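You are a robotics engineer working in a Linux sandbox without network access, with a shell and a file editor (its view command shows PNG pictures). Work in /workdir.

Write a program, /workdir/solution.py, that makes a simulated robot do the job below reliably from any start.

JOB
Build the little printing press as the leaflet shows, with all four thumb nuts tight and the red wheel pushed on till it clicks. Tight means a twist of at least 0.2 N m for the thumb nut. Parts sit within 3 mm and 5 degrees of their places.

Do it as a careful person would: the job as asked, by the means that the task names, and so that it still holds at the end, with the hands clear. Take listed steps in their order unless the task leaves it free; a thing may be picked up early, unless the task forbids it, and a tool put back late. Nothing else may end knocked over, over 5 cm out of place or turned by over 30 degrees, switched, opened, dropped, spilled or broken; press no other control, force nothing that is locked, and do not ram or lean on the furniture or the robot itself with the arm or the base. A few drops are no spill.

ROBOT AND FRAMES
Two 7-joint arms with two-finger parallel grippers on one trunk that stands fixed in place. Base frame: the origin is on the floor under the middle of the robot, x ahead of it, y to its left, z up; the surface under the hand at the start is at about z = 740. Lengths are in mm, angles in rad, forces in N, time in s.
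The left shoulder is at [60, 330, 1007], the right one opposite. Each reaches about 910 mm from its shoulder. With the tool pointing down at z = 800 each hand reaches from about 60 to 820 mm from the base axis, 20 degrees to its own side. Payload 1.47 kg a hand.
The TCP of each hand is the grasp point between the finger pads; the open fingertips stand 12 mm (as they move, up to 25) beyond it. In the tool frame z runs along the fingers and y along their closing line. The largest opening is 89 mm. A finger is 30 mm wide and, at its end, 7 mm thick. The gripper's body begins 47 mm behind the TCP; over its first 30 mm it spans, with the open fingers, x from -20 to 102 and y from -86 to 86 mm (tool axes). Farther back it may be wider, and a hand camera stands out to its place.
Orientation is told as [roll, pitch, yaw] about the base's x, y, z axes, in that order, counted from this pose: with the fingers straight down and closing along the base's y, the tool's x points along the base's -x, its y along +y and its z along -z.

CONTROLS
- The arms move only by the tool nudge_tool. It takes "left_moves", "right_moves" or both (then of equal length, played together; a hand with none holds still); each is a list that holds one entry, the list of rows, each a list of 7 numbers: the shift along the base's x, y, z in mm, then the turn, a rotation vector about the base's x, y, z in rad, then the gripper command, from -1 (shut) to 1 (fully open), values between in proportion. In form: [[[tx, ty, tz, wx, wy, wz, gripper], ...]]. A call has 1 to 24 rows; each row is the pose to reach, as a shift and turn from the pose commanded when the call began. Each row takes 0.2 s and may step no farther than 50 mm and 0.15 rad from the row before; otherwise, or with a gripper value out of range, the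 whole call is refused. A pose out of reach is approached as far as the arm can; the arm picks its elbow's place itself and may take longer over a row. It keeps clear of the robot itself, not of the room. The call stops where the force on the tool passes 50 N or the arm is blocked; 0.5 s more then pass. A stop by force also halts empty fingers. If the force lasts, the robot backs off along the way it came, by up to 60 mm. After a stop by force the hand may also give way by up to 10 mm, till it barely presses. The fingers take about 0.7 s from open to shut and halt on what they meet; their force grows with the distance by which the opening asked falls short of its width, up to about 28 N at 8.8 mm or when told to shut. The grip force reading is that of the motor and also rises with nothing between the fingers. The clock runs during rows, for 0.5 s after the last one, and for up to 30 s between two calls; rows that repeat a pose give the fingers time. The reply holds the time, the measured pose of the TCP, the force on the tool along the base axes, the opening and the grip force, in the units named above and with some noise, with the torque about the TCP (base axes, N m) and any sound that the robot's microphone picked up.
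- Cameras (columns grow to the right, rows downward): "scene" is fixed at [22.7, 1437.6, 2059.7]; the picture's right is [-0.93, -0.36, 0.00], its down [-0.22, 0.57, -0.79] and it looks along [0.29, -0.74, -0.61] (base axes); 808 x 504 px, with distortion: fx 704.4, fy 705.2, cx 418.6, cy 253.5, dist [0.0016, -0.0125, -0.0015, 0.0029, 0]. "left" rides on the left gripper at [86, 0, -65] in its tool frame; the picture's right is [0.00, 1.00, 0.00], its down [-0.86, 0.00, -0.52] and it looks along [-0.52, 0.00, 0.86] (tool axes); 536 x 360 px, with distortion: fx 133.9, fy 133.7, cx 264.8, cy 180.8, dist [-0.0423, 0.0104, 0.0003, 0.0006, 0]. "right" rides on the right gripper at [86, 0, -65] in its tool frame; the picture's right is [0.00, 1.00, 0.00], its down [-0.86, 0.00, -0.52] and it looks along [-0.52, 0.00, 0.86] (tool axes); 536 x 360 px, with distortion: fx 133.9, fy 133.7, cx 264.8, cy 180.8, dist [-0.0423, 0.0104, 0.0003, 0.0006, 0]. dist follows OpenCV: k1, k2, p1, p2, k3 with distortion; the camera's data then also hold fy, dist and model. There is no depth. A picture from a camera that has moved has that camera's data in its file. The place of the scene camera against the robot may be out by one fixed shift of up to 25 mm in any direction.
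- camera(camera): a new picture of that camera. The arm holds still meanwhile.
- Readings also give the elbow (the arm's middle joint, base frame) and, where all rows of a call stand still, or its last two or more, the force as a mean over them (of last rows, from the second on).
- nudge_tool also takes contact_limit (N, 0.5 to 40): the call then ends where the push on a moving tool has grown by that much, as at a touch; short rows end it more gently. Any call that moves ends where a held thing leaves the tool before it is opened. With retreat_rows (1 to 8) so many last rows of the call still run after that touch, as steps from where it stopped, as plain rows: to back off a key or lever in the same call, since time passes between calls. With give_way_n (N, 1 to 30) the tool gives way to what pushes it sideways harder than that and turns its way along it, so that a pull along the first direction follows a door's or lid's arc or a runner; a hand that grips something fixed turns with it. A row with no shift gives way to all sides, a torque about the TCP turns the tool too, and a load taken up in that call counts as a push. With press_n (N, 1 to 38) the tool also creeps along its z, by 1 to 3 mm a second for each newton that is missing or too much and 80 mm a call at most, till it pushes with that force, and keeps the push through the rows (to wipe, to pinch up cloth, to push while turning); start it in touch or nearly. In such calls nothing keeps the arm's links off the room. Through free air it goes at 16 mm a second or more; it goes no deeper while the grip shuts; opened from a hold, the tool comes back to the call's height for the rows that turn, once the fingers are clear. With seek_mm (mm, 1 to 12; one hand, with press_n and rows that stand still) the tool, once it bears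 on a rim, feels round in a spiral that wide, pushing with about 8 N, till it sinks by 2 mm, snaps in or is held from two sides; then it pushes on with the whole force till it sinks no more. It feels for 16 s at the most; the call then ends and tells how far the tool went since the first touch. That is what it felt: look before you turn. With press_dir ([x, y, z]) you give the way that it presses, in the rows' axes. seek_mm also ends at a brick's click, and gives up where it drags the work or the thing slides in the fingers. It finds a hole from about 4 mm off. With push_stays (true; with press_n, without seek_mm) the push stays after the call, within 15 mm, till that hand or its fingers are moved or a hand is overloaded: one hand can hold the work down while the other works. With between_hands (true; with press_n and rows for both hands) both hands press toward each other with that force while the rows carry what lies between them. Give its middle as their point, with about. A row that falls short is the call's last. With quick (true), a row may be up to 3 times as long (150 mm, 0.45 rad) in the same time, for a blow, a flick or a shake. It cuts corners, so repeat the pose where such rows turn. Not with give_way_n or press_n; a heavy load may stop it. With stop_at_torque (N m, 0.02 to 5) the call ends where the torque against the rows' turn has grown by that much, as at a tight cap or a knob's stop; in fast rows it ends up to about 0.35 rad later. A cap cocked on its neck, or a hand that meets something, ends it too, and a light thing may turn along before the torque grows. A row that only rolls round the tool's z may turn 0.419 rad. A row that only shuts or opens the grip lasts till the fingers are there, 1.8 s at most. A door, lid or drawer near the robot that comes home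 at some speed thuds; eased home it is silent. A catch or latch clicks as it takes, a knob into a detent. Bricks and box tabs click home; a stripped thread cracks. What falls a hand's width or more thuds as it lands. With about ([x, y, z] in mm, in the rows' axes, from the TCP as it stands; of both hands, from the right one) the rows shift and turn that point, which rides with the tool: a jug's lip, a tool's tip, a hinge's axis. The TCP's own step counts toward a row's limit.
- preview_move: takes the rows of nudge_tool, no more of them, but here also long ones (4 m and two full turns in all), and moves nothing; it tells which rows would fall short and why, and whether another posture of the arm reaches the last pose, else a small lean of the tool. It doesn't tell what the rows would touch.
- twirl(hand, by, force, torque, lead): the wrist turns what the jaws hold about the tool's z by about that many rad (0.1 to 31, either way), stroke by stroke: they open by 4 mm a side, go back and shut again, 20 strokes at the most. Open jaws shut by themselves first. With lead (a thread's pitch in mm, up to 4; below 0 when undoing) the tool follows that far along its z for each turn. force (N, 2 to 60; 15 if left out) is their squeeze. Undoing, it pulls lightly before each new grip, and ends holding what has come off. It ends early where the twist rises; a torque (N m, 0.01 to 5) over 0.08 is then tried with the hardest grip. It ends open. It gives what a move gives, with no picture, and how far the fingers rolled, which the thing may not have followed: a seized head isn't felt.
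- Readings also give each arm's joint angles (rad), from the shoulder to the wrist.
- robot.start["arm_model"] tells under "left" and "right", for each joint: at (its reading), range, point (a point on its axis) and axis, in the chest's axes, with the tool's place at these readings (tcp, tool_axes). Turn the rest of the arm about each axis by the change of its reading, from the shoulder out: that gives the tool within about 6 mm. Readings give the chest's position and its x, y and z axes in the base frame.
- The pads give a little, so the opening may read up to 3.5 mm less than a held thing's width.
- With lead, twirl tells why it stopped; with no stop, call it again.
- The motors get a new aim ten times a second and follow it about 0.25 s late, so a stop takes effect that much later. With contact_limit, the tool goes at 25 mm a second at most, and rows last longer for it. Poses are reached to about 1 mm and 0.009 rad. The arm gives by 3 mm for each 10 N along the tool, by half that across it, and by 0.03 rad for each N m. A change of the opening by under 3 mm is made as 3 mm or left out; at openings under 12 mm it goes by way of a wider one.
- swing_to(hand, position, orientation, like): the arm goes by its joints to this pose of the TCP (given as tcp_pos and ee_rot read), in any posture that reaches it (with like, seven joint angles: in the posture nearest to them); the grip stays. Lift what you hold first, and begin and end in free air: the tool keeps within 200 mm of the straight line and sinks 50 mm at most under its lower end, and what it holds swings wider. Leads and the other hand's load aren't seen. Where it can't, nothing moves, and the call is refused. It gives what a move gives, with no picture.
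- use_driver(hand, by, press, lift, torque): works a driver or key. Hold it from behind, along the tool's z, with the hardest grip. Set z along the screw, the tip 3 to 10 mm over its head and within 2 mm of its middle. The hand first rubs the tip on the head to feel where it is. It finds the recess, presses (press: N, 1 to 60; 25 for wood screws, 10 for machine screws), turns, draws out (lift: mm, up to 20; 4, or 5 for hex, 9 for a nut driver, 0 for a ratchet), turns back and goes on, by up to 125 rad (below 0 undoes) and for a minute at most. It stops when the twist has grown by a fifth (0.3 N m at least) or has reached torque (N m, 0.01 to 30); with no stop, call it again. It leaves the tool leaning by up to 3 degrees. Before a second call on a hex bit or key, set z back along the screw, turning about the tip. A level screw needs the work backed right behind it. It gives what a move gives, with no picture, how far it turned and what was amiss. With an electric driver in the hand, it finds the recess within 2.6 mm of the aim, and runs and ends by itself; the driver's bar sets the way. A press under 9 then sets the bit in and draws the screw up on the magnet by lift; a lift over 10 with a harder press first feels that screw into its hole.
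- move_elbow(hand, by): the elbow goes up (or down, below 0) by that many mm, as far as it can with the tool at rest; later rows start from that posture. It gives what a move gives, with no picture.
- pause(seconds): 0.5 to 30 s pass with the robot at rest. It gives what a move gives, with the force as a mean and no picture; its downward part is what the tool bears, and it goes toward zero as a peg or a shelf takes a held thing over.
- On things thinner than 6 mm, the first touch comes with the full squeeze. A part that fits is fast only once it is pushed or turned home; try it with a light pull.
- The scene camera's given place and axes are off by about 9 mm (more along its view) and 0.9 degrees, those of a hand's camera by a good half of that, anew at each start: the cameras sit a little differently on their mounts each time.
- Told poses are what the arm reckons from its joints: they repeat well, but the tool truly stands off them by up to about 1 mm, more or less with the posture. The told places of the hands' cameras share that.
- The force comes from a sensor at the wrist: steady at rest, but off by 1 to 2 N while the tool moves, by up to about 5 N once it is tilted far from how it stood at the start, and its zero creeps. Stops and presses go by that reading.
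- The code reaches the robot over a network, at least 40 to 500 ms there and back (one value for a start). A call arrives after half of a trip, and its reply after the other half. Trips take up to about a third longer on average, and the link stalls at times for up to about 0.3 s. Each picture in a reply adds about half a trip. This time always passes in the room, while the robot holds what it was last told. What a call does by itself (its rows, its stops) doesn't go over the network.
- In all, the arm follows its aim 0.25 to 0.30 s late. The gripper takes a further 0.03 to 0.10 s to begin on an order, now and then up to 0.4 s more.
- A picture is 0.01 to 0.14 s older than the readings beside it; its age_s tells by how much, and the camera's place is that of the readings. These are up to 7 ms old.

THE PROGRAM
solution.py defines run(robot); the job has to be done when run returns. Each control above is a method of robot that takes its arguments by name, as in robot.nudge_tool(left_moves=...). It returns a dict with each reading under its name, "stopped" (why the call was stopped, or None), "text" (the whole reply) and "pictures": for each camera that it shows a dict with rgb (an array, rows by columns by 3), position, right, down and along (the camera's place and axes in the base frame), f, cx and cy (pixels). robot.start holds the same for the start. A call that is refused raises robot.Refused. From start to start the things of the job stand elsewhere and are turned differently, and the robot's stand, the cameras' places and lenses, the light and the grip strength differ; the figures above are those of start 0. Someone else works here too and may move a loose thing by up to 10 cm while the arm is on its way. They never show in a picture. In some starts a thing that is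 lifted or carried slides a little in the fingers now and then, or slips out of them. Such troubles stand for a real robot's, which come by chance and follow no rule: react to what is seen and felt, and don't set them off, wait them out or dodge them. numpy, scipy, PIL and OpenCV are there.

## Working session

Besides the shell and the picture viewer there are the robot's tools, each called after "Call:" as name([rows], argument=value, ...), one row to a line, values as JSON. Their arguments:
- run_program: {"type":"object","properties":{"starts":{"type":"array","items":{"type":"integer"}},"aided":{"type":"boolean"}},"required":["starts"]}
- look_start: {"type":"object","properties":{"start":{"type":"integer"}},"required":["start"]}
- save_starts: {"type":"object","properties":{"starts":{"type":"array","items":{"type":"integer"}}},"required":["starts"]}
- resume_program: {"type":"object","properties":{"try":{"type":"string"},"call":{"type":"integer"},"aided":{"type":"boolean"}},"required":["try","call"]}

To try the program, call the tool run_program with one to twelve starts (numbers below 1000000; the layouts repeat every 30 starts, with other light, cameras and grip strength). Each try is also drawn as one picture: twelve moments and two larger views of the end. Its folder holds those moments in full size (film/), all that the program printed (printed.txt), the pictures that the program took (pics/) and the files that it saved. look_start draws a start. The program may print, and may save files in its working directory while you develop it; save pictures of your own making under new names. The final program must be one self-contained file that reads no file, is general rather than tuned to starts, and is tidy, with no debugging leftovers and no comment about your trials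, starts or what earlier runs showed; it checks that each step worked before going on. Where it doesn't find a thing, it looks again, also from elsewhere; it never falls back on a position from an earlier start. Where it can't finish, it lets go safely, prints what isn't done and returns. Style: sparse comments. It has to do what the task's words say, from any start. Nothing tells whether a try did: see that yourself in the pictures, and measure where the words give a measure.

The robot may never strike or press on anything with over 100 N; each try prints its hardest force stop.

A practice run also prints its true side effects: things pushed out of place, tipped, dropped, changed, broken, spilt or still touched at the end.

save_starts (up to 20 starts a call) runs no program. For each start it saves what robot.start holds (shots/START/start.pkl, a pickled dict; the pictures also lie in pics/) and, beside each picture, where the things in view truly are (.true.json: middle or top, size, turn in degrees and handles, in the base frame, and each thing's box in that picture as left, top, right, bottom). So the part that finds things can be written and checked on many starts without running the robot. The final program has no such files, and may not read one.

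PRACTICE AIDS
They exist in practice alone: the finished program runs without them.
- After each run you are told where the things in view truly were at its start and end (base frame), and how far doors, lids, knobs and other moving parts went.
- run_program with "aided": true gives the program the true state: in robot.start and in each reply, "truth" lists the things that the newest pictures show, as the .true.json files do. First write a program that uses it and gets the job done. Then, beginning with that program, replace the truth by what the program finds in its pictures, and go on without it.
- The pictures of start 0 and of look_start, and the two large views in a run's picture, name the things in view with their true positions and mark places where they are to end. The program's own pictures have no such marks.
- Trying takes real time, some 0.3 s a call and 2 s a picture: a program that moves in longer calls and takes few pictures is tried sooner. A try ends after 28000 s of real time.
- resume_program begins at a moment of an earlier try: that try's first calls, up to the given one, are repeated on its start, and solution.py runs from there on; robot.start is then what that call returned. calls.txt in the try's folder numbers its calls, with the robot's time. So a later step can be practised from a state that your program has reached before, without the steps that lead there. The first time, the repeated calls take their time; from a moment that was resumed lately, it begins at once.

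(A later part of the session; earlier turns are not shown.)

```bash
cd /workdir/dev; cat src/f_find.py src/g_plan.py
```

```text
# ---------------------------------------------------------------- finding things

def likeness(S, T, views, others):
    """The mean odds of the right colours over what should show of S at T, and how many pixels that is."""
    aims = S.low + (S.high - S.low) * (np.arange(500)[:, None] * vec(0.8192, 0.6710, 0.5497) % 1)
    total = count = 1e-6
    for view in views:
        eye = apply(inv(T), view.T[:3, 3])
        rays = unit(aims - eye)
        reach, piece, _ = S.cast(eye, rays)
        P, stuff = apply(T, eye + rays[piece >= 0] * reach[piece >= 0, None]), S.stuff[piece[piece >= 0]]
        area = np.abs(unit(S.middle - eye)) @ ((S.high - S.low).prod() / (S.high - S.low))
        weight = view.density(P) * ~view.hidden(P, others) * area / len(aims)
        for name in view.odds.keys() & set(stuff):
            i = stuff == name
            total += view.sample(view.odds[name], view.pixels(P[None, i]))[0] @ weight[i]
            count += weight[i].sum()
    return total / count, count


def match(S, poses, views, masks, reach, step):
    """That one of the poses, shifted along the table by up to `reach`, whose silhouettes cover the best colours."""
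    centre = apply(poses[0], S.middle)
    n, m = int(1.5 * S.radius / step) + 1, int(reach / step)
    line = np.arange(-n - m, n + m + 1) * step
    grid = centre + np.stack(np.meshgrid(line, line, [0], indexing="ij"), -1)[:, :, 0]
    stuffs = sorted(views[0].odds.keys() & set(S.stuff))
    ends = np.cumsum([2 * rings.shape[1] for rings, _ in S.pieces])[:-1]
    scores = np.zeros((len(poses), 2 * m + 1, 2 * m + 1))
    for view, mask in zip(views, masks):
        eye, uv = view.T[:3, 3], view.pixels(grid)
        maps = [view.sample(view.odds[stuff] * mask, uv, cv2.BORDER_CONSTANT) for stuff in stuffs]
        weight = (eye[2] - centre[2]) / np.linalg.norm(eye - centre) ** 2
        for score, T in zip(scores, poses):
            P = apply(T, S.corners)
            P = eye + (P - eye) * (eye[2] - centre[2]) / np.maximum(eye[2] - P[:, 2:], 10)
            canvas = np.zeros((2 * n + 1,) * 2, np.uint8)
            for points, stuff in zip(np.split((P - centre)[:, 1::-1] / step + n, ends), S.stuff):
                paint(canvas, points, stuffs.index(stuff) + 1 if stuff in stuffs else 0)
            for k, image in enumerate(maps):
                score += weight * cv2.matchTemplate(image, np.float32(canvas == k + 1), cv2.TM_CCORR)
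    k, i, j = np.unravel_index(scores.argmax(), scores.shape)
    return shifted(poses[k], vec(i - m, j - m, 0) * step)


def best_views(S, T, views, others, most=6):
    P = apply(T, S.probes[::len(S.probes) // 25])
    worth = [np.sum(view.density(P) * ~view.hidden(P, others)) for view in views]
    return [views[k] for k in np.argsort(worth)[::-1][:most] if worth[k] > 0.1 * max(worth)]


def turned(S, T, angles):
    return [nudged(T, vec(0, 0, 0, 0, 0, a), S.middle) for a in angles]


def locate(S, poses, views, masks, reach):
    """A coarse match, then a finer one about it."""
    step = max(S.radius / 18, 1.5)
    T = match(S, poses, views, masks, reach, step)
    return match(S, turned(S, T, np.radians([0, -8, -4, 4, 8])), views, masks, 2 * step, step / 2)


def peaks(stuff, grid, size, views, masks):
    """Places on this grid where the pictures agree on a colour, the likeliest first."""
    total, seen = 0.0, 0.0
    for view, mask in zip(views, masks):
        uv, weight = view.pixels(grid), np.sqrt(view.density(grid))
        total += weight * view.sample(view.odds[stuff] * mask, uv)
        seen += weight * view.sample(mask, uv)
    score = cv2.GaussianBlur(total / (seen + 0.25 * np.sqrt(len(views))), (0, 0), size / 12)
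    while score.max() > 0.15:
        place = grid.reshape(-1, 3)[score.argmax()]
        score[np.linalg.norm(grid - place, axis=2) < 1.3 * size] = 0
        yield place


def bareness(S, T, views, others):
    """What share of the table round about S looks bare."""
    a = np.arange(24) * np.pi / 12
    u, P = np.c_[np.cos(a), np.sin(a), 0 * a], apply(T, S.corners)
    ring = np.vstack([P[(P @ u.T).argmax(0)] + u * d for d in (7, 16)]) * (1, 1, 0) + TABLE * EZ
    bare = count = 1e-6
    for view in views:
        weight = view.density(ring) * ~view.hidden(ring, [(S, T), *others]) * (ring[:, 0] > BRINK)
        bare += weight @ (view.sample(view.odds["table"], view.pixels(ring[None]))[0] > 0)
        count += weight.sum()
    return bare / count


def find_frame(views):
    masks = [view.uncovered([]) for view in views]
    for x, y, _ in itertools.islice(peaks("green", table_grid(3.0, TABLE + 70), 120, views, masks), 4):
        F = locate(FRAME, turned(FRAME, flat(x, y, TABLE), np.radians(range(-80, 90, 10))), views, masks, 90)
        colour, pixels = likeness(FRAME, F, views, [])
        if colour > 1.3 and pixels > 1000:
            return F
    return None


def find_leaflet(F, views):
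    """Where the leaflet stands from the frame: at the longest edge from which on paper shows."""
    grid, paper, seen = apply(F, table_grid(3.0, 0, (110, 300), (-480, 420))), 0.0, 1e-9
    for view in views:
        uv = view.pixels(grid)
        weight = view.density(grid) * view.sample(view.uncovered([(FRAME, F)]), uv)
        paper, seen = paper + weight * view.sample(view.odds["white"], uv), seen + weight
    edge = cv2.matchTemplate(np.float32(paper / seen), np.float32(np.outer(np.repeat([-1, 1], 6), np.ones(143))), cv2.TM_CCORR)
    foot, middle = np.unravel_index(edge.argmax(), edge.shape)
    return flat(110 + 3 * (foot + 5), 3 * (middle + 71) - 480, 0)


def rested(kind, T):
    """T put level on the part's rest, the table, the frame's base or the bed, where it is nearly so."""
    for R, shelf in itertools.product(kind.lies, (kind.shelf, 0, 39, 88)):
        lean = np.cross(T[:3, :3] @ R[2], EZ)
        even = nudged(T, np.r_[0, 0, 0, lean], kind.solid.middle)
        even[2, 3] = kind.lying(R, shelf)[2, 3]
        if T[2, :3] @ R[2] > np.cos(max(0.06, 2 / kind.solid.radius)) and abs(even[2, 3] - T[2, 3]) < 4:
            return even
    return T


def right_way_round(T, views, others):
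    """The wheel's pose T, turned about if its steel cap shows on the other face of the red hub."""
    a, vote = np.arange(12) * np.pi / 6, 0.0
    for view, side in itertools.product(views, (-1, 1)):
        P = apply(T, np.c_[np.full(12, 11 * side), 6.5 * np.cos(a), 6.5 * np.sin(a)])
        facing = np.maximum(side * unit(view.T[:3, 3] - P) @ T[:3, 0] - 0.2, 0)
        red, green, _ = view.sample(view.rgb, view.pixels(P[None]))[0].T + 0.02
        vote += side * (view.density(P) * facing * ~view.hidden(P, others)) @ (np.log(red / green) - 0.7)
    return T if vote > -0.1 else T @ flat(0, 0, 0, np.pi)


def overturned(T):
    return nudged(T, np.r_[0, 0, 0, np.pi * T[:3, 0]], WHITE.solid.middle)


def right_way_up(T, views, others):
    """A white bearing's pose T, turned over if each of its faces then comes out in a more even shade."""
    S, votes, weights = WHITE.solid, [], []
    centre, line = apply(T, S.middle), np.linspace(-S.radius, S.radius, 48)
    for view in views:
        eye = view.T[:3, 3]
        across = unit(np.cross(centre - eye, view.T[:3, 1]))
        grid = (centre + line[:, None, None] * across + line[:, None] * unit(np.cross(centre - eye, across))).reshape(-1, 3)
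        density, faces, near = view.density(centre[None])[0] + 1e-3, [], np.inf
        for M in (T, overturned(T)):
            origin, rays = apply(inv(M), eye), unit(grid - eye) @ M[:3, :3]
            reach, piece, normal = S.cast(origin, rays)
            plane = np.sum(normal * (origin + rays * np.minimum(reach, 1e4)[:, None] + (100, 300, 900)), 1)
            faces.append(np.round(plane).reshape(48, 48) * (piece >= 0).reshape(48, 48))
            near = np.minimum(near, reach)
        shown = np.isfinite(near)
        shown[shown] = ~view.hidden(eye + unit(grid - eye)[shown] * near[shown, None], others)
        shade, misfits = np.sqrt(view.sample(view.rgb, view.pixels(grid[None]))[0][shown]), []
        for face in faces if shown.any() else ():
            A = np.array([cv2.GaussianBlur(np.float32(face == f), (0, 0), 0.9 / density ** 0.5).ravel()[shown] for f in np.unique(face)]).T
            misfits.append(np.sum((A @ np.linalg.lstsq(A, shade, rcond=None)[0] - shade) ** 2) + 1e-3)
        votes.append(np.log(misfits[1] / misfits[0]) if misfits else 0)
        weights.append(density * shown.sum() + 1e-6)
    return T if np.average(votes, weights=weights) > -0.2 * T[2, 2] else overturned(T)


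class Find:
    """A part fitted to the pictures. Its mark is well above nil if it is really there; its score ranks it among rivals."""

    def __init__(self, kind, T, views, others, doubt=1.0):
        S, self.views = kind.solid, best_views(kind.solid, T, views, others)
        sway = doubt * (0.01 + kind.shelf / 160)
        sigma = [4, 4, doubt * (1 + kind.shelf / 3), sway, sway, 0.1]
        T, _, _ = settle(S, T, self.views, sigma, (7, 4, 3, 2)[kind is not BED:], others)
        self.T, self.support, _ = settle(S, rested(kind, T), self.views, [2, 2, 0.3, 0.003, 0.003, 0.03], (2, 1.5), others)
        if kind is WHEEL:
            self.T = right_way_round(self.T, self.views, others)
        self.colour, self.pixels = likeness(S, self.T, self.views, others)
        if kind in (NUT, BRONZE) and self.T[2, 3] > TABLE + 35:
            # Metal that lies in the press mirrors it, so its outline has to do, or a nut's colour.
            bright, self.colour = kind is NUT and self.colour > 0.3, max(self.colour, 5 * self.support - 1)
            self.support += 0.35 * bright
        self.score = self.support + 0.2 * self.colour
        self.mark = min(self.support - 0.2, self.score - 0.55, self.pixels / 40 - 1)


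def identify(kind, place, views, masks, others, tipped, floor):
    """The best fit of a part near this place, however it is turned; with `tipped`, however it lies."""
    S, finds = kind.solid, []
    for k, R in enumerate(kind.lies if tipped else kind.lies[:1]):
        T = shifted(kind.lying(R, floor or kind.shelf * (k == 0)), place * (1, 1, 0))
        near = best_views(S, T, views, others)
        span = 1 if kind is NUT and abs(R[2, 2]) > 0.9 else 180
        for flip in (0, 180)[:1 + (span > 1 and (k > 0 or not kind.flips))] if near else ():
            yaws = np.radians(np.arange(0, span, 12) + flip - 84)
            rough = locate(S, turned(S, T, yaws), near, [masks[view] for view in near], max(0.8 * S.radius, 14))
            finds.append(Find(kind, rough, views, others))
            finds[-1].score -= 0.02 * (k > 0 or flip > 0)
    finds.sort(key=lambda find: -find.score)
    for find in finds[:2] if tipped and len(views) > 1 else ():
        leaning = Find(kind, find.T, views, others, 25 if kind.rest is None else 2)
        leaning.score -= 0.06
        if clearance([(S, leaning.T)], others, 4, 0) < 4 or bareness(S, leaning.T, leaning.views, others) < 0.7:
            finds.append(leaning)
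    return max(finds, key=lambda find: find.score, default=None)


def discover(kind, wanted, views, others, grid, tipped):
    """The likeliest parts of this kind over this grid, which lies on the table or on a floor above it."""
    S, found, others, floor = kind.solid, [], list(others), np.round(grid[0, 0, 2] - TABLE)
    masks = {view: view.uncovered(others, floor and TABLE + floor + 20, kind.stuff) for view in views}
    height = kind.lying(np.eye(3), kind.shelf)[2, 3] + S.middle[2] - TABLE
    grid = grid + EZ * (min(height, 30) if tipped else height)

    def vacant(p, margin):
        return all(B.distance(apply(inv(TB), p[None]), 20) > margin and np.linalg.norm(apply(TB, B.middle) - p) > 12
                   for B, TB in others)

    places = (p for p in peaks(kind.stuff, grid, max(kind.width, 20), views, masks.values()) if vacant(p, 4))
    for place in itertools.islice(places, wanted + 4):
        find = identify(kind, place, views, masks, others, tipped, floor)
        if find:
            find.mark -= max(0, 0.6 - bareness(S, find.T, find.views, others))
            if find.mark > 0.08 and vacant(apply(find.T, S.middle), 0):
                found.append(find)
                others.append((S, find.T))
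                masks.update({view: mask * view.uncovered([(S, find.T)]) for view, mask in masks.items()})
        if sum(find.mark > 0.28 for find in found) >= wanted:
            break
    return sorted(found, key=lambda find: -find.mark)[:wanted]


def perched(kind, F, views, others):
    """The fits of a part that may have fallen on the press, to rest there at any height and slant, or in a seat."""
    S, views = kind.solid, [view for view in views if np.linalg.norm((view.tool - F)[:2, 3]) < 230][:3]
    if len(views) < 2:
        return []
    turns = [rot(EZ * yaw) @ rot(np.cross(EZ, lie[:, np.argmax(S.high - S.low)]) * slant) @ lie
             for lie in kind.lies[:3] for slant in (0, 0.25, 0.5)[:1 + 2 * (S.radius > 40)] for yaw in np.arange(30) * np.pi / 15]
    rough = [F @ flat(*seat) for seat in kind.seats]
    for centre in (F[:3, 3] + z * EZ for z in range(50, 160, 13)):
        masks = [view.uncovered(others, centre[2] + 10, kind.stuff) for view in views]
        rough.append(match(S, [pose(centre - R @ S.middle, R) for R in turns], views, masks, 120, max(S.radius / 18, 2)))

    def merit(T):
        colour, pixels = likeness(S, T, views, others)
        taken = any(B is S and apart(T, TB)[0] < 12 for B, TB in others)
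        return max(colour, 0) ** 3 * pixels * (1 + 0.03 * min(clearance([(S, T)], others, 0) + 1, 0)) * (not taken)

    finds, moves = [], np.vstack([np.eye(6), -np.eye(6)]) / np.repeat([1, 0.6 * S.radius], 3)
    for T in sorted(rough, key=merit)[-3:]:
        best = merit(T)
        for step, move in itertools.product((6, 6, 3, 3, 1.5, 1.5) * int(best > 0), moves):
            best, T = max((best, T), (merit(M := nudged(T, step * move, S.middle)), M), key=lambda pair: pair[0])
        finds += [Find(kind, T, views, others, 2 if kind.rest else 10)] if best > 400 else []
    finds = [find for find in finds if find.mark > 0.08 and len(find.views) > 1 and abs(clearance([(S, find.T)], others, 9)) < 4]
    return sorted(finds, key=lambda find: -find.score)[:1]


# ---------------------------------------------------------------- choosing grasps

def over(kind, tool, height):
    """The tool on its way down to a part, which stays midway between the fingers; the wheel's rim needs a slanting way."""
    return shifted(tool, height * (-tool[:3, 2] if kind is WHEEL else unit(EZ - tool[2, 1] * tool[:3, 1])))


def blocked(tools, gap, obstacles):
    """Which of these tool poses put a corner of the hand into the table or an obstacle."""
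    corners = gripper(round(gap))[0].corners
    corners = np.c_[corners, np.ones(len(corners))][corners[:, 2] > -115].T
    hit = (tools[:, 2] @ corners).min(1) < TABLE + 1.4
    for B, TB in obstacles:
        if not hit.all() and np.linalg.norm(tools[0, :3, 3] - apply(TB, B.middle)) < B.radius + 230:
            free = np.nonzero(~hit)[0]
            Q = ((inv(TB) @ tools[free])[:, :3] @ corners).transpose(0, 2, 1)
            near = np.all((Q > B.low) & (Q < B.high), -1)
            hit[free[np.nonzero(near)[0][B.distances(Q[near]) < 1.4]]] = True
    return hit


class Stop:
    """All ways for one arm to stand at a part, to take it or to leave it; checked as they are asked for."""

    def __init__(self, arm, thing, T, obstacles, rise=None, way=EZ, drop=0, rough=True):
        self.arm, self.thing, self.obstacles, self.rise, self.way, self.drop = arm, thing, obstacles, rise, way, drop
        self.kind = kind = thing.kind
        self.ways = kind.turns if rise else kind.slanted
        self.parts = T @ self.ways
        lean = np.arccos(np.clip(-kind.holds[:, :3, 2] @ self.parts[:, 2, :3].T, -1, 1))
        g, v = np.nonzero((lean < 1.15) & ((kind.penalties[:, None] < ROUGH) | rough))
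        tools, lean = self.parts[v] @ kind.holds[g], lean[g, v]
        stretch = np.maximum(arm.stretch(tools), arm.stretch(shifted(tools, way * (rise or HOVER))))
        inward = np.sum(tools[:, :2, 0] * unit(arm.shoulder[:2] - tools[:, :2, 3]), -1)
        cost = lean ** 2 + 0.3 * lean + 0.01 * np.maximum(stretch - REACH + 20, 0) + 2 * np.maximum(inward - 0.9, 0)
        cost += arm.aversion(tools) + v // len(kind.turns)
        good = (stretch <= REACH) & arm.spans(tools)
        for width in set(kind.widths):
            chosen = np.nonzero(good & (kind.widths[g] == width))[0]
            for i in np.array_split(chosen, len(chosen) // 300 + 1):
                good[i] = ~blocked(shifted(tools[i], way * drop), width + 9, obstacles)
        self.grasps, self.turns, self.tools, self.cost = g[good], v[good], tools[good], cost[good]
        self.checked, self.detail = np.zeros(len(self.cost), bool), np.zeros(len(self.cost))

    def least(self):
        """For each grasp, the cost of its cheapest way."""
        least = np.full(len(self.kind.holds), np.inf)
        np.minimum.at(least, self.grasps, self.cost)
        return least

    def cheapest(self, grasp):
        return np.where(self.grasps == grasp, self.cost, np.inf).argmin()

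    def check(self, i):
        """Checks one way; like ways that aren't checked yet then count as less hopeful."""
        grasp, tool = self.grasps[i], self.tools[i]
        if not self.kind.fits(grasp):
            self.cost[self.grasps == grasp] = np.inf
            return 0
        extra, detail = (self.leaving if self.rise else self.taking)(tool, self.kind.widths[grasp])
        same = ~self.checked & (np.abs(self.tools - tool).max((1, 2)) < 1e-3)
        self.cost[same] += extra
        self.checked[same], self.detail[same] = True, detail
        self.cost[~self.checked] += 0.002 + 0.3 * min(extra, 0.3) * alike(self.tools[~self.checked], tool, 0.2)
        return 1

    def room(self, gap, *tools):
        least = 5.0
        for T in tools:
            if least > 1.4:
                least = min(least, clearance([(gripper(round(gap))[0], T)], self.obstacles, 5))
        return least

    def taking(self, tool, width):
        room = self.room(width, tool, shifted(tool, 15 * EZ))
        hover = over(self.kind, tool, HOVER)
        for spare in (24, 16, 10) if room > 1.4 and self.arm.stretch(hover) < REACH else ():
            wide = self.room(width + spare, *(over(self.kind, tool, d) for d in (0, 20, 38, HOVER)))
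            if wide > (3.5 if spare > 10 else 2):
                if self.arm.reaches([hover, tool], self.obstacles):
                    unseen = max(0.8 - showing(Thing(self.kind, self.parts[0]), hover, self.obstacles), 0)
                    return 0.01 * (24 - spare) + 0.04 * (10 - room - wide) + 0.6 * unseen, width + spare
                break
        return np.inf, 0

    def leaving(self, seated, width):
        drops = [d for d in (0, 2, 4, 6, 8, 10, 12, 14, 16, 19, 22, 28, 36, 46, 56, 66) if d <= self.drop]
        if self.room(width + 9, shifted(seated, self.way * self.drop)) > 1.4:
            for drop in drops:
                tool = shifted(seated, self.way * drop)
                room = self.room(width + 9, tool, tool @ flat(0, 0, -18))
                if room > (2.4 if drop < self.drop else 1.4):
                    room = min(room, self.room(width, *(shifted(seated, self.way * h) for h in np.linspace(drop, self.rise, 3))))
                    if room > 1.4 and self.arm.reaches([shifted(seated, self.way * self.rise), tool], self.obstacles):
                        return 0.02 * drop + 0.04 * (5 - room), drop
        return np.inf, 0


class Plan:
    def __init__(self, source, target, i, j):
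        self.source, self.arm, self.thing, self.grasp = source, source.arm, source.thing, source.grasps[i]
        self.hold, self.width = source.kind.holds[self.grasp], source.kind.widths[self.grasp]
        self.turn, self.gap = source.ways[source.turns[i]], source.detail[i]
        self.goal, self.drop, self.rise, self.way = target.parts[target.turns[j]], target.detail[j], target.rise, target.way


def graspable(arms, thing, obstacles):
    stops = [Stop(arm, thing, thing.T, obstacles) for arm in arms]
    return best_plan([(stop, stop) for stop in stops]) is not None


def lump(thing, way):
    """A stand-in for a part that is to slide this way: the fingers close round it anyhow, or push it, shut."""
    kind, P = copy.copy(thing.kind), apply(thing.T, thing.solid.corners)
    centre, spots, grasps = np.r_[thing.middle[:2], thing.floor + 8], [], []
    for close in map(level, range(0, 180, 15)):
        span = (P - centre) @ close
        if np.ptp(span) < 64:
            spots.append((centre + close * (span.max() + span.min()) / 2, close, np.ceil(np.ptp(span))))
    rear = centre - way * ((centre - P) @ way).max()
    spots += [(rear - 16 * way, way, 0), (rear - 30 * way, np.cross(EZ, way), 0)]
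    for (spot, close, width), lean, aside in itertools.product(spots, np.radians(range(-60, 61, 10)), range(-16, 17, 4)):
        z = rot(close * lean) @ -EZ
        x = np.cross(close, z)
        tip = spot + aside * np.cross(close, EZ) + (15.3 * abs(x[2]) - 5) * EZ
        if abs((spot - tip) @ x) < 14 and (spot - tip) @ z < 1:
            penalty = (not width) + 0.04 * abs((spot - tip) @ x) + 0.05 * max((spot - tip) @ z + 4, 0)
            grasps += [(pose(tip - fingertip(width) * z, np.c_[s * x, s * close, z]), width, penalty) for s in (1, -1)]
    holds, kind.widths, kind.penalties = map(np.array, zip(*grasps))
    kind.holds = inv(thing.T) @ holds
    kind.turns = kind.slanted = np.eye(4)[None]
    return Thing(kind, thing.T)


def best_plan(pairs, patience=600):
    """A cheap grasp that works at both stops of one of these pairs, or None."""
    least = {stop: stop.least() for pair in pairs for stop in pair}
    while patience > 0 and pairs:
        totals = np.array([least[a] + least[b] + a.kind.penalties for a, b in pairs])
        if not np.isfinite(totals.min()):
            break
        k, grasp = np.unravel_index(totals.argmin(), totals.shape)
        a, b = pairs[k]
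        i, j = a.cheapest(grasp), b.cheapest(grasp)
        if a.checked[i] and b.checked[j]:
            return Plan(a, b, i, j)
        stop, i = (b, j) if a.checked[i] else (a, i)
        patience -= stop.check(i)
        least[stop] = stop.least()
    return None
```

```bash
cd /workdir/dev; cat src/h_rig.py; sed -n 1,260p src/i_job.py
```

```text
# ---------------------------------------------------------------- moving and looking about the table

class Rig:
    """The robot and what it knows of the table."""

    def __init__(self, robot):
        self.robot, self.reading = robot, dict(robot.start)
        self.arms = [Arm(self, hand) for hand in HANDS]
        self.F, self.things, self.rests, self.busy = None, [], [], None
        self.lost, self.letdowns, self.slots, self.clicked, self.leaflet = [], [], [], False, flat(200, -60, 0)

    def call(self, name, **arguments):
        try:
            reply = getattr(self.robot, name)(**arguments)
        except self.robot.Refused as refusal:
            raise Trouble(f"the robot refused: {refusal}")
        self.reading.update(reply)
        snap, click, pop = (str(reply.get("heard")).rfind(sound) for sound in ("snap", "click", "pop"))
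        if max(snap, click, pop) >= 0:
            self.clicked = max(snap, click) > pop
        return reply

    def look(self, arm):
        view = View(self.call("camera", camera=arm.hand)["pictures"][arm.hand], arm)
        if self.things and self.missing(BRONZE) or any(t.floor > TABLE + 30 for t in self.loose(BRONZE) if t is not arm.load):
            view.mind_base(self.F)
        return view

    def loose(self, kind):
        return [t for t in self.things if t.kind is kind and t.seat is None]

    def solids(self, *but):
        fixed = [(FRAME, self.F), (LEAFLET, self.F @ self.leaflet), (STORES, self.F)]
        return fixed + [(t.solid, t.T) for t in self.things if t not in but]

    def obstacles(self, *but):
        return self.solids(*but) + self.rests if self.F is not None else []

    def parking(self, arm):
        return tool_pose(vec(360, 470 * arm.side, 1030, 0, 0, 1.57 * arm.side))

    def park(self):
        if self.busy:
            self.travel(self.busy, self.parking(self.busy), hold=0)
        self.busy = None

    def travel(self, arm, goal, gap=None, hold=2):
        """Goes through free air to `goal`: straight where the arm stays well placed, else by its joints, high up."""
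        if self.busy is not arm:
            self.park()
        self.busy, load = arm, arm.load
        hand, obstacles = gripper(round(arm.gap if gap is None else gap))[0], self.obstacles(load)
        if gap is not None and abs(gap - arm.asked) > 2:
            if clearance([(hand, arm.T)], obstacles, 6) < 6:
                self.travel(arm, tool_pose(arm.raised(stance(arm.T), 970)), hold=0)
            arm.jaws(gap)

        def room(T):
            return clearance([(hand, T)] + ([(load.solid, T @ load.hold)] if load else []), obstacles, 14)

        def tops(T):
            high = arm.raised(stance(T), 1030)
            straight = [arm.raised(np.r_[high[:3], 0, 0, high[5] + turn], 0) for turn in (0, 0.8, -0.8, 1.6, -1.6)]
            return [tool_pose(s) for s in (high, *straight)]

        def leads_on(T):
            q = arm.upright(T)
            return q is not None and arm.route(T, q, goal, room, obstacles)

        route = arm.route(arm.T, arm.q, goal, room, obstacles)
        upright = arm.upright(goal)
        if route is None or upright is not None and np.abs(route[1] - upright)[:6].max() > (1.0 if load else 0.6):
            there = next(filter(leads_on, tops(goal)[:1 if route else None]), None)
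            if there is not None:
                up = next(filter(None, (arm.route(arm.T, arm.q, top, room, obstacles) for top in tops(arm.T))), None)
                if not (arm.drive(up[0], room) if up else arm.creep(*map(tool_pose, arm.climb(stance(arm.T), 1030)), limit=10) < 20):
                    arm.shunned.append(goal)
                    raise Trouble("the arm was stopped on its way up")
                if not arm.swing(there) and arm.swing(self.parking(arm)):
                    arm.swing(there)
                route = arm.route(arm.T, arm.q, goal, room, obstacles)
        if route is None or not arm.drive(route[0] + [goal] * max(hold, not route[0]), room):
            arm.shunned.append(goal)
            raise Trouble("the arm was stopped on its way" if route else "there is no free way")

    def tour(self, arm, stances):
        """Pictures from those of these stances that the arm gets to."""
        for s in stances:
            try:
                self.travel(arm, tool_pose(arm.raised(vec(*s), 0)), None if arm.load else OPEN)
            except Trouble:
                continue
            yield self.look(arm)

    def round_trip(self, arm, shift=0):
        (x, y), s = self.F[:2, 3] + shift, arm.side
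        return list(self.tour(arm, [
            (520, y + 330 * s, 990, 0, 0, 0.7 * s), (x - 20, y + 10 * s, 935, 0, 0, (0.45 if y * s < 230 else 0.9) * s),
            (x - 10, y, 935, 0, 0, 1.57 * s), (x + 20, y, 935, 0, -0.4, 3.14 * s),
            (x + 30, y + 280 * s, 960, 0, -0.5, 3.14 * s), (450, y + 230 * s, 960, 0, -0.5, 3.14 * s)]))

    def survey(self):
        """Finds the frame, sets the hand cameras right by it, and finds the parts."""
        views = [View(self.reading["pictures"][arm.hand], arm) for arm in self.arms]
        for arm in self.arms:
            arm.swing(self.parking(arm))
        self.F = find_frame(views)
        for arm, y in itertools.product(self.arms, (0, 250)):
            if self.F is None:
                self.F = find_frame(list(self.tour(arm, [(480, y * arm.side, 1100, 0, 0, a * arm.side) for a in (0.7, 1.57)])))
        if self.F is None:
            raise Trouble("the frame was not found")
        views, fits = [], []
        for arm in self.arms:
            own = self.round_trip(arm)
            if len(own) < 3:
                raise Trouble("the frame can't be looked at")
            F, _ = calibrate(own, self.F, (14, 10, 8, 6, 4, 3))
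            F, support = calibrate(own, F, (2, 1.5, 1.5))
            views += own
            fits.append((support - 0.002 * np.linalg.norm(F[:3, 3] - arm.shoulder), F))
        self.F = max(fits, key=lambda fit: fit[0])[1]
        self.leaflet = find_leaflet(self.F, views)
        for kind in BOLD_FIRST:
            for find in discover(kind, len(kind.seats), views, self.solids(), self.area(self.F[:2, 3], 690), False):
                self.things.append(Thing(kind, find.T))
                if kind.rest:
                    self.rests.append((kind.rest, flat(*find.T[:2, 3], TABLE, heading(find.T))))
                    self.slots.append((kind, find.T))

    def area(self, place, half):
        x, y = place
        return table_grid(3.0, TABLE, (max(x - half, BRINK), min(x + half, self.F[0, 3] + 290)), (y - half, y + half))

    def floors(self, kind):
        """Grids over the frame's base and the bed, where a dropped part may lie, and the robot's stand, where a nut may roll."""
        if kind is NUT and self.missing(BRONZE):
            return []  # A bronze bearing in the frame would pass for a nut.
        tops = [(self.F, 39, 125)] + [(t.T, 6, 92) for t in self.things if t.kind is BED]
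        stand = [table_grid(3.0, TABLE, (40, BRINK + 10), (-420, 420))] * (kind is NUT)
        return [apply(T, table_grid(3.0, z, (-42, 43), (-y, y))) for T, z, y in tops] + stand

    def missing(self, kind):
        return len(kind.seats) - sum(t.kind is kind for t in self.things)

    def forget(self, thing, in_vain=False):
        self.things.remove(thing)
        self.lost.append(thing.middle[:2])
        if in_vain:
            self.letdowns.append(thing)

    def candidates(self, kind, wanted, views, grid):
        """The likeliest parts of this kind, leaving out places where it has often been sought in vain."""
        vain = [t.middle for t in self.letdowns if t.kind is kind]
        finds = discover(kind, wanted + len(vain) // 3, views, self.solids(), grid, True)
        for floor in self.floors(kind) if sum(find.mark > 0.28 for find in finds) < wanted else ():
            finds += [find for find in discover(kind, 1, views, self.solids(), floor, True) if find.pixels > 200]
        if sum(find.mark > 0.4 for find in finds) < wanted and not (kind is NUT and self.missing(BRONZE)):
            finds += perched(kind, self.F, views, self.solids())
        things = []
        for find in sorted(finds, key=lambda find: -find.mark):
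            if clearance([(kind.solid, find.T)], [(t.solid, t.T) for t in things], 0, 0) > -3:
                things.append(Thing(kind, right_way_up(find.T, find.views, self.solids()) if kind is WHITE else find.T))
        return [t for t in things if sum(np.linalg.norm(t.middle - place) < 40 for place in vain) < 3][:wanted]

    def vantages(self, arm, place):
        (x, y), s, z = place, arm.side, 1000 if arm.load else 920
        return [arm.raised(vec(*v), 0) for v in (
            (x, y, z, 0, 0, 1.57 * s), (x - 70, y + 60 * s, z, 0, 0, 0.7 * s), (x - 20, y - 70 * s, z, 0, -0.2, 2.6 * s),
            (x + 20, y, z + 40, 0, -0.4, 3.14 * s), (x - 60, y, z + 60, 0, 0, 0.3 * s), (x - 20, y, z, 0, -0.4, -1.57 * s))]

    def view_of(self, thing, arm, tool, gap=None):
        """A picture of a loose part from this tool pose or, if it is hidden from there, from a better one."""
        others = self.solids(thing, arm.load)
        share = showing(thing, tool, others)
        if share < 0.5:
            shares = [(min(showing(thing, tool_pose(s), others), 0.8), s) for s in self.vantages(arm, thing.middle[:2])]
            for view in self.tour(arm, [s for better, s in sorted(shares, key=lambda pair: -pair[0]) if better > share + 0.15]):
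                return view
        self.travel(arm, tool, gap)
        return self.look(arm)

    def search_near(self, place):
        """Looks from three sides at a place where something is amiss, and finds anew the parts that have moved."""
        cramped = {a: sum(a.upright(tool_pose(s)) is not None for s in self.vantages(a, place)) < 3 for a in self.arms}
        arm = min(self.arms, key=lambda a: (cramped[a], abs(place[1] - a.shoulder[1]) - 150 * (a is self.busy)))
        views = list(itertools.islice(self.tour(arm, self.vantages(arm, place)), 3))
        if len(views) < 2:
            return
        for thing in [t for t in self.things if t.seat is None and np.linalg.norm(t.middle[:2] - place) < 200]:
            find = Find(thing.kind, thing.T, views, self.solids(thing), 0.3)
            if find.pixels > 150 and find.mark < 0.1:
                self.things.remove(thing)
        for kind in filter(self.missing, BOLD_FIRST):
            for thing in self.candidates(kind, self.missing(kind), views, self.area(place, 300)):
                self.things.append(thing)
                if np.linalg.norm(thing.middle[:2] - place) > 150:
                    self.forget(thing)

    def follow_up(self):
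        """Looks at the places where parts were lost or glimpsed."""
        for _ in range(6):
            if self.lost and any(map(self.missing, KINDS)):
                self.search_near(self.lost.pop(0))
        self.lost.clear()

    def search(self, kinds):
        """Looks all over the table for the missing parts of these kinds; False if some stay missing."""
        for shift in (vec(0, 0), vec(60, -110), vec(-80, 110), vec(-150, -200)):
            if any(map(self.missing, kinds)):
                views = [view for arm in sorted(self.arms, key=lambda a: a is not self.busy) for view in self.round_trip(arm, shift)]
                for kind in filter(self.missing, kinds):
                    things = self.candidates(kind, self.missing(kind) + 1, views, self.area(self.F[:2, 3], 750))
                    self.lost += [thing.middle[:2] for thing in things]
                if shift[0] > 0:
                    self.lost += [vec(BRINK, y) for y in (130, -130)]
                self.follow_up()
                if shift[0] > 0:
                    self.letdowns.clear()
        return not any(map(self.missing, kinds))


# ---------------------------------------------------------------- handling parts

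class Builder(Rig):
    def __init__(self, robot):
        super().__init__(robot)
        self.open, self.dead_ends = [(kind, seat) for kind in KINDS for seat in range(len(kind.seats))], []

    def seat_pose(self, kind, seat, F=None):
        return (self.F if F is None else F) @ flat(*kind.seats[seat])

    def entry(self, kind, seat):
        return shifted(self.seat_pose(kind, seat), kind.way * kind.short)

    def sources(self, things):
        return [Stop(arm, t, t.T, self.obstacles(t)) for t in things for arm in self.arms]

    def plan_mount(self, sources, seat):
        kind = sources[0].kind
        goal, obstacles = self.entry(kind, seat), self.obstacles(*self.loose(kind))
        targets = {arm: Stop(arm, sources[0].thing, goal, obstacles, kind.rise, kind.way, kind.drop, False) for arm in self.arms}
        return best_plan([(source, targets[source.arm]) for source in sources]), targets

    def free_spots(self, thing, near):
        """Level places on the table with room all round for this part and the fingers, the nearest first."""
        x, y = self.F[:2, 3]
        grid = table_grid(30.0, TABLE + 6, (310, x), (y - 480, y + 480)).reshape(-1, 3)
        room = np.min([S.distances(apply(inv(T), grid)) for S, T in self.obstacles(thing)], 0)
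        room = np.minimum(room, grid[:, 0] - 270) - thing.solid.radius
        cost = np.linalg.norm(grid[:, :2] - near, axis=1) + 6 * np.maximum(70 - room, 0)
        return [grid[k] * (1, 1, 0) for k in np.argsort(cost) if room[k] > 15]

    def stands(self, thing, lies):
        """Free places for a part to lie in one of these ways."""
        kind = thing.kind
        for lie, spot in itertools.product(lies, self.free_spots(thing, vec(430, 0))[:12:6]):
            for quarter in range(4 if lie[2, 2] < 0.9 or kind.rest else 1 + kind.flips):
                yield flat(*spot, quarter * np.pi / 2) @ kind.lying(lie)

    def plan_shift(self, sources, targets):
        """A plan to lay a part down for a better grasp: upright, else nearer to it, else handier, else toppling."""
        thing, kind = sources[0].thing, sources[0].kind
        obstacles, R = self.obstacles(thing), kind.toppled(thing.T)[:3, :3]
        tipped = R[2, 2] < 0.9

        def move(stops, poses, test=lambda T: True):
            for T in poses:
                plan = best_plan([(s, Stop(s.arm, thing, T, obstacles, 24, drop=10 * tipped)) for s in stops], 150)
                if plan and plan.arm.aversion(plan.goal[None] @ plan.hold)[0] < 0.5 and test(T):
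                    return plan

        def at(T):
            return [Stop(arm, thing, T, obstacles) for arm in self.arms]

        def mountable(T):
            return not targets or best_plan([(s, targets[s.arm]) for s in at(T)])

        def untried(T):
            return all(np.any(np.greater(apart(kind.like(T, end), end), (12, 0.3))) for end in self.dead_ends)

        slots = [T for owner, T in self.slots
                 if owner is kind and kind.rest is RACK and clearance([(kind.solid, T)], self.solids(), 4) > 3]
        plan = move(sources, filter(untried, (*slots, *self.stands(thing, kind.lies[:1]))), mountable)
        if plan or not tipped:
            return plan
        better = sorted((lie for lie in kind.lies if lie[2, 2] > R[2, 2] + 0.5), key=lambda lie: -lie[2, 2])
        tilts = [R @ rot(axis * 0.8) for axis in (EY, -EY, EX, -EX)]
        return move(sources, self.stands(thing, better[1:])) \
            or move(sources, self.stands(thing, [R]), lambda T: mountable(T) or move(at(T), self.stands(thing, better))) \
            or move(sources, self.stands(thing, [lie for lie in tilts if lie[2, 2] > R[2, 2] + 0.15]))

    def sight_loose(self, thing, view, reach, turn):
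        """Finds a loose part anew, near where it should lie."""
        kind, S, others = thing.kind, thing.solid, self.solids(thing)
        rough = locate(S, turned(S, thing.T, np.radians(range(-turn, turn + 1, 12))), [view], [view.uncovered(others)], reach)
        guesses = [thing.T, rough]
        if apart(kind.toppled(rough), rough)[1] > 0.06:
            guesses.append(shifted(kind.lying(kind.toppled(rough)[:3, :3]), apply(rough, S.middle) * (1, 1, 0)))
        find = max((Find(kind, T, [view], others, 0.3) for T in guesses), key=lambda find: find.score)
        if find.pixels < 60:
            return
        if find.score < 0.5 or find.support < 0.12:
            self.forget(thing, True)
            raise Trouble(f"the {kind.name} is not where it was")
        unmoved, support, _ = settle(S, thing.T, [view], [0.6, 0.6, 0.5, 0.003, 0.003, 0.02], (3, 2, 1.5, 1.5), others)
        thing.T = unmoved if support > 0.88 * find.support else kind.like(find.T, thing.T)

    def take(self, plan, lift=28):
        """Looks at the part from close by, pinches it and lifts it."""
        arm, thing = plan.arm, plan.thing
        kind, grasp = thing.kind, plan.turn @ plan.hold
        if thing.seat is None:
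            planned = thing.T @ grasp
            self.sight_loose(thing, self.view_of(thing, arm, over(kind, planned, HOVER), plan.gap), 16, 24)
            shift, turn = apart(thing.T @ grasp, planned)
            if shift > 5 or turn > 0.12:
                raise Trouble(f"the {kind.name} lies otherwise")
        tool = thing.T @ grasp
        if self.busy is not arm or abs(arm.asked - plan.gap) > 2 or apart(arm.T, over(kind, tool, HOVER))[0] > 7:
            self.travel(arm, over(kind, tool, HOVER), plan.gap)
        if arm.creep(over(kind, tool, 30), tool, limit=6) < 3:
            arm.jaws(0)
        if arm.asked or abs(arm.gap - plan.width) > 2:
            arm.jaws(plan.gap)
            arm.line(over(kind, tool, HOVER))
            arm.shunned.append(tool)
            if thing.seat is None:
                self.forget(thing, True)
            raise Trouble(f"the {kind.name} was missed")
        thing.hold = shifted(inv(plan.hold), (inv(arm.T) @ tool)[:3, 3] * (1, 0, 1))
        arm.load, thing.width, thing.origin = thing, arm.gap, thing.T @ plan.turn
        self.clicked &= kind is not WHEEL
        if lift and not arm.line(shifted(arm.T, lift * EZ), pace=0.1, hold=0, contact_limit=17):
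            arm.line(tool, pace=0.1)
            self.let_go(arm)
            raise Trouble(f"the {kind.name} is caught")

    def sight_load(self, arm, view):
        """Finds how the part sits between the fingers, where it may have sagged or swung."""
        thing, camera = arm.load, inv(view.T) @ arm.T
        S, others, droop = thing.solid, self.solids(thing), 0.04 if thing.kind is BED else 0.004
        pivot = vec(0, 0, fingertip(thing.width) - 5)

        def fit(sag, sigma, reaches):
            def hold(x):
                sunk = shifted(thing.hold, -(sag + x[6]) * arm.T[2, :3])
                return nudged(sunk, x[:6], apply(inv(sunk), pivot))

            x, support, _ = align(S, [view], lambda x, k: camera @ hold(x), sigma, reaches, others)
            return support, hold(x)

        support, hold = fit(0, [1.2, 0.5, 0.5, droop, 0.012, 0.004, 0.4], (3, 2, 1.5, 1.5))
        for slack, swing, gain in ((1, 0.015, 0.07), (5, 0.15, 0.15)):
            if slack == 1 or support < 0.35:
                sigma = [slack, 0.5, 0.5 * slack, 3 * droop, swing, 0.01, 3]
                other = max((fit(sag, sigma, (9, 6, 4, 3, 2, 1.5)[2 * (slack == 1):]) for sag in (2, 7)), key=lambda f: f[0])
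                moved = np.linalg.norm(apply(other[1], S.corners) - apply(hold, S.corners), axis=1).max()
                if moved < 0.6 * S.radius and other[0] > support + (gain if moved > 2 else 0.3):
                    support, hold = other
        thing.hold, thing.T = hold, arm.T @ hold
        return support

    def sight_frame(self, view):
        """The frame as this picture shows it, which shares the picture's errors with the parts in it."""
        return settle(FRAME, self.F, [view], [1, 1, 0.7, 0.002, 0.002, 0.004], (3, 2, 1.5, 1.5), self.solids()[3:])[0]

    def feel_in(self, arm, tool, start, end):
        """Slides the load from `start` to `end` along its way; where it is held up, it is rubbed about till it drops in."""
        kind, way = arm.load.kind, arm.load.kind.way
        arm.send([shifted(tool, way * start)] * 3)
        idle, side, deepest = arm.force, np.zeros(3), np.inf

        def bearing():
            """The height, the place to the side at which the load would be free, and the push from the side."""
            offset, push = (arm.T - tool)[:3, 3], arm.force - idle
            push -= way * (push @ way)
            return offset @ way, offset - way * (offset @ way) + 0.15 * push, np.linalg.norm(push)

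        for attempt in range(10):
            arm.creep(shifted(tool, side + way * end), limit=8 if deepest < kind.drop else 4, sprung=attempt > 0)
            height, free, push = bearing()
            if kind is NUT and height < -0.8 and arm.creep(shifted(tool, side - 4 * way), limit=2) < 1:
                break
            if height < end + (3.2 if end < 0 else 1) or attempt > 3 and height < kind.drop - 8:
                return shifted(tool, side)
            if height < deepest - 2.5:
                base, deepest, widths = free, height, [2, 3, 2.5, 4]
            if push > 2.5 and np.linalg.norm(free - side) > 0.3:
                arm.send([shifted(tool, free + way * (height + 2))] * 2, sprung=True)
                side = free
            elif widths:
                rub = [shifted(tool, base + d + way * (height - 1.5)) for d in widths.pop(0) * kind.rub]
                arm.send(rub, sprung=True, contact_limit=9)
                side = bearing()[1]
            else:
                break
        arm.line(shifted(tool, side + way * start), pace=0.25)
        raise Trouble(f"the {kind.name} does not go in")

    def set_in(self, plan, seat):
        """Brings the held part to its seat, slides it in and lets go."""
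        arm, thing, kind, way = plan.arm, plan.thing, plan.thing.kind, plan.way
        for attempt in range(3):
            self.travel(arm, shifted(plan.goal, way * plan.rise) @ inv(thing.hold))
            view = self.look(arm)
            self.sight_load(arm, view)
            goal = self.sight_frame(view) @ inv(self.F) @ plan.goal
            tool = goal @ inv(thing.hold)
            if apart(tool, plan.goal @ plan.hold)[0] > 12 or arm.follow(arm.q, [shifted(tool, way * plan.rise)]) is None \
                    or clearance([(gripper(round(thing.width + 7))[0], shifted(tool, way * plan.drop))], self.obstacles(thing), 1) < 0:
                raise Trouble(f"the {kind.name} has slid in the fingers")
            arm.line(shifted(tool, way * plan.rise))
            try:
                if kind is BED:
                    tilted = nudged(tool, np.r_[0, 0, 0, 0.04 * goal[:3, 0] * -1], thing.hold[:3, 3])
                    arm.line(shifted(tilted, way * plan.rise))
                    tool = shifted(tool, (self.feel_in(arm, tilted, plan.rise, 5) - tilted)[:3, 3])
                    if arm.creep(shifted(tool, -1.5 * way), limit=6) > 3:
                        arm.line(shifted(tilted, way * 5), shifted(tilted, way * plan.rise), pace=0.25)
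                        raise Trouble("the bed does not go down")
                    # A slight wag lets the far end drop between the walls.
                    arm.send([nudged(arm.T, np.r_[0, 0, 0, a * EZ], np.zeros(3)) for a in np.repeat([0.013, -0.013, 0], 3)])
                else:
                    tool = self.feel_in(arm, tool, plan.rise, plan.drop or -1.5)
                break
            except Trouble:
                arm.check_load()
                if attempt == 2:
                    arm.shunned.append(tool)
                    raise
        self.let_go(arm, way)
        thing.T, thing.seat = goal if kind is NUT else plan.goal, seat

    def let_go(self, arm, way=EZ):
        width = arm.load.width
        arm.jaws(width + 9)
        clear = arm.T @ flat(0, 0, -18)
        arm.line(clear, tool_pose(arm.raised(stance(shifted(clear, 25 * way)), 0)), pace=0.2, hold=2, contact_limit=15)

    def set_down(self, arm, T, drop=0):
        """Lays the held part down, or lets it go just above the table; unless it stands firmly, it has to be found anew."""
        thing = arm.load
        self.travel(arm, shifted(T, 24 * EZ) @ inv(thing.hold))
        self.sight_load(arm, self.look(arm))
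        tool = T @ inv(thing.hold)
        if apart(tool, arm.T)[1] > 0.25:
            tool = shifted(arm.T, -24 * EZ)
        arm.line(shifted(tool, 20 * EZ))
        arm.creep(shifted(tool, (drop or -4) * EZ))
        T = arm.T @ thing.hold
        thing.T, thing.seat = rested(thing.kind, thing.kind.toppled(T)), None
        self.let_go(arm)
        if drop or T[2, 2] < 0.97:
            self.forget(thing)

    def put_back(self, arm):
        """Lays the held part where it was taken from, else on a free spot; else it is let go there as it hangs."""
        thing = arm.load
        hand, obstacles = gripper(round(thing.width + 8))[0], self.obstacles(thing)
        lying = thing.kind.lying(thing.kind.toppled(arm.T @ thing.hold)[:3, :3])
        spots = self.free_spots(thing, arm.T[:2, 3])[:24:6]
        for T in [thing.origin] + [shifted(lying, spot + h * EZ) for h in (0, 8, 16) for spot in spots]:
            tool = T @ inv(thing.hold)
            above = shifted(tool, 24 * EZ)
            if clearance([(hand, tool)], obstacles, 1) > 0 and (T is thing.origin or arm.reaches([above, tool], obstacles)) \
                    and all(apart(above, failed)[0] > 5 for failed in arm.shunned):
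                return self.set_down(arm, T)
        next(self.tour(arm, [(*spot[:2], 930, 0, 0, yaw * arm.side) for spot in spots for yaw in (1.57, 0.5)]), None)
        arm.creep(shifted(arm.T, (TABLE - arm.T[2, 3]) * EZ))
        thing.T = arm.T @ thing.hold
        self.forget(thing)
        self.let_go(arm)

    def plan_push(self, thing, point, gap):
        """An arm and a tool pose with the fingertips' foremost edge at this point of a seated part."""
        way, hand, options = thing.kind.way, gripper(round(gap))[0], []
        swings = (0,) if gap else (0, 0.35, -0.35)
        for arm, lean, swing, sign in itertools.product(self.arms, np.radians(range(-65, 66, 5)), swings, (0, np.pi)):
            R = rot(EZ * swing) @ rot(EY * lean) @ DOWN @ rot(EZ * sign)
```

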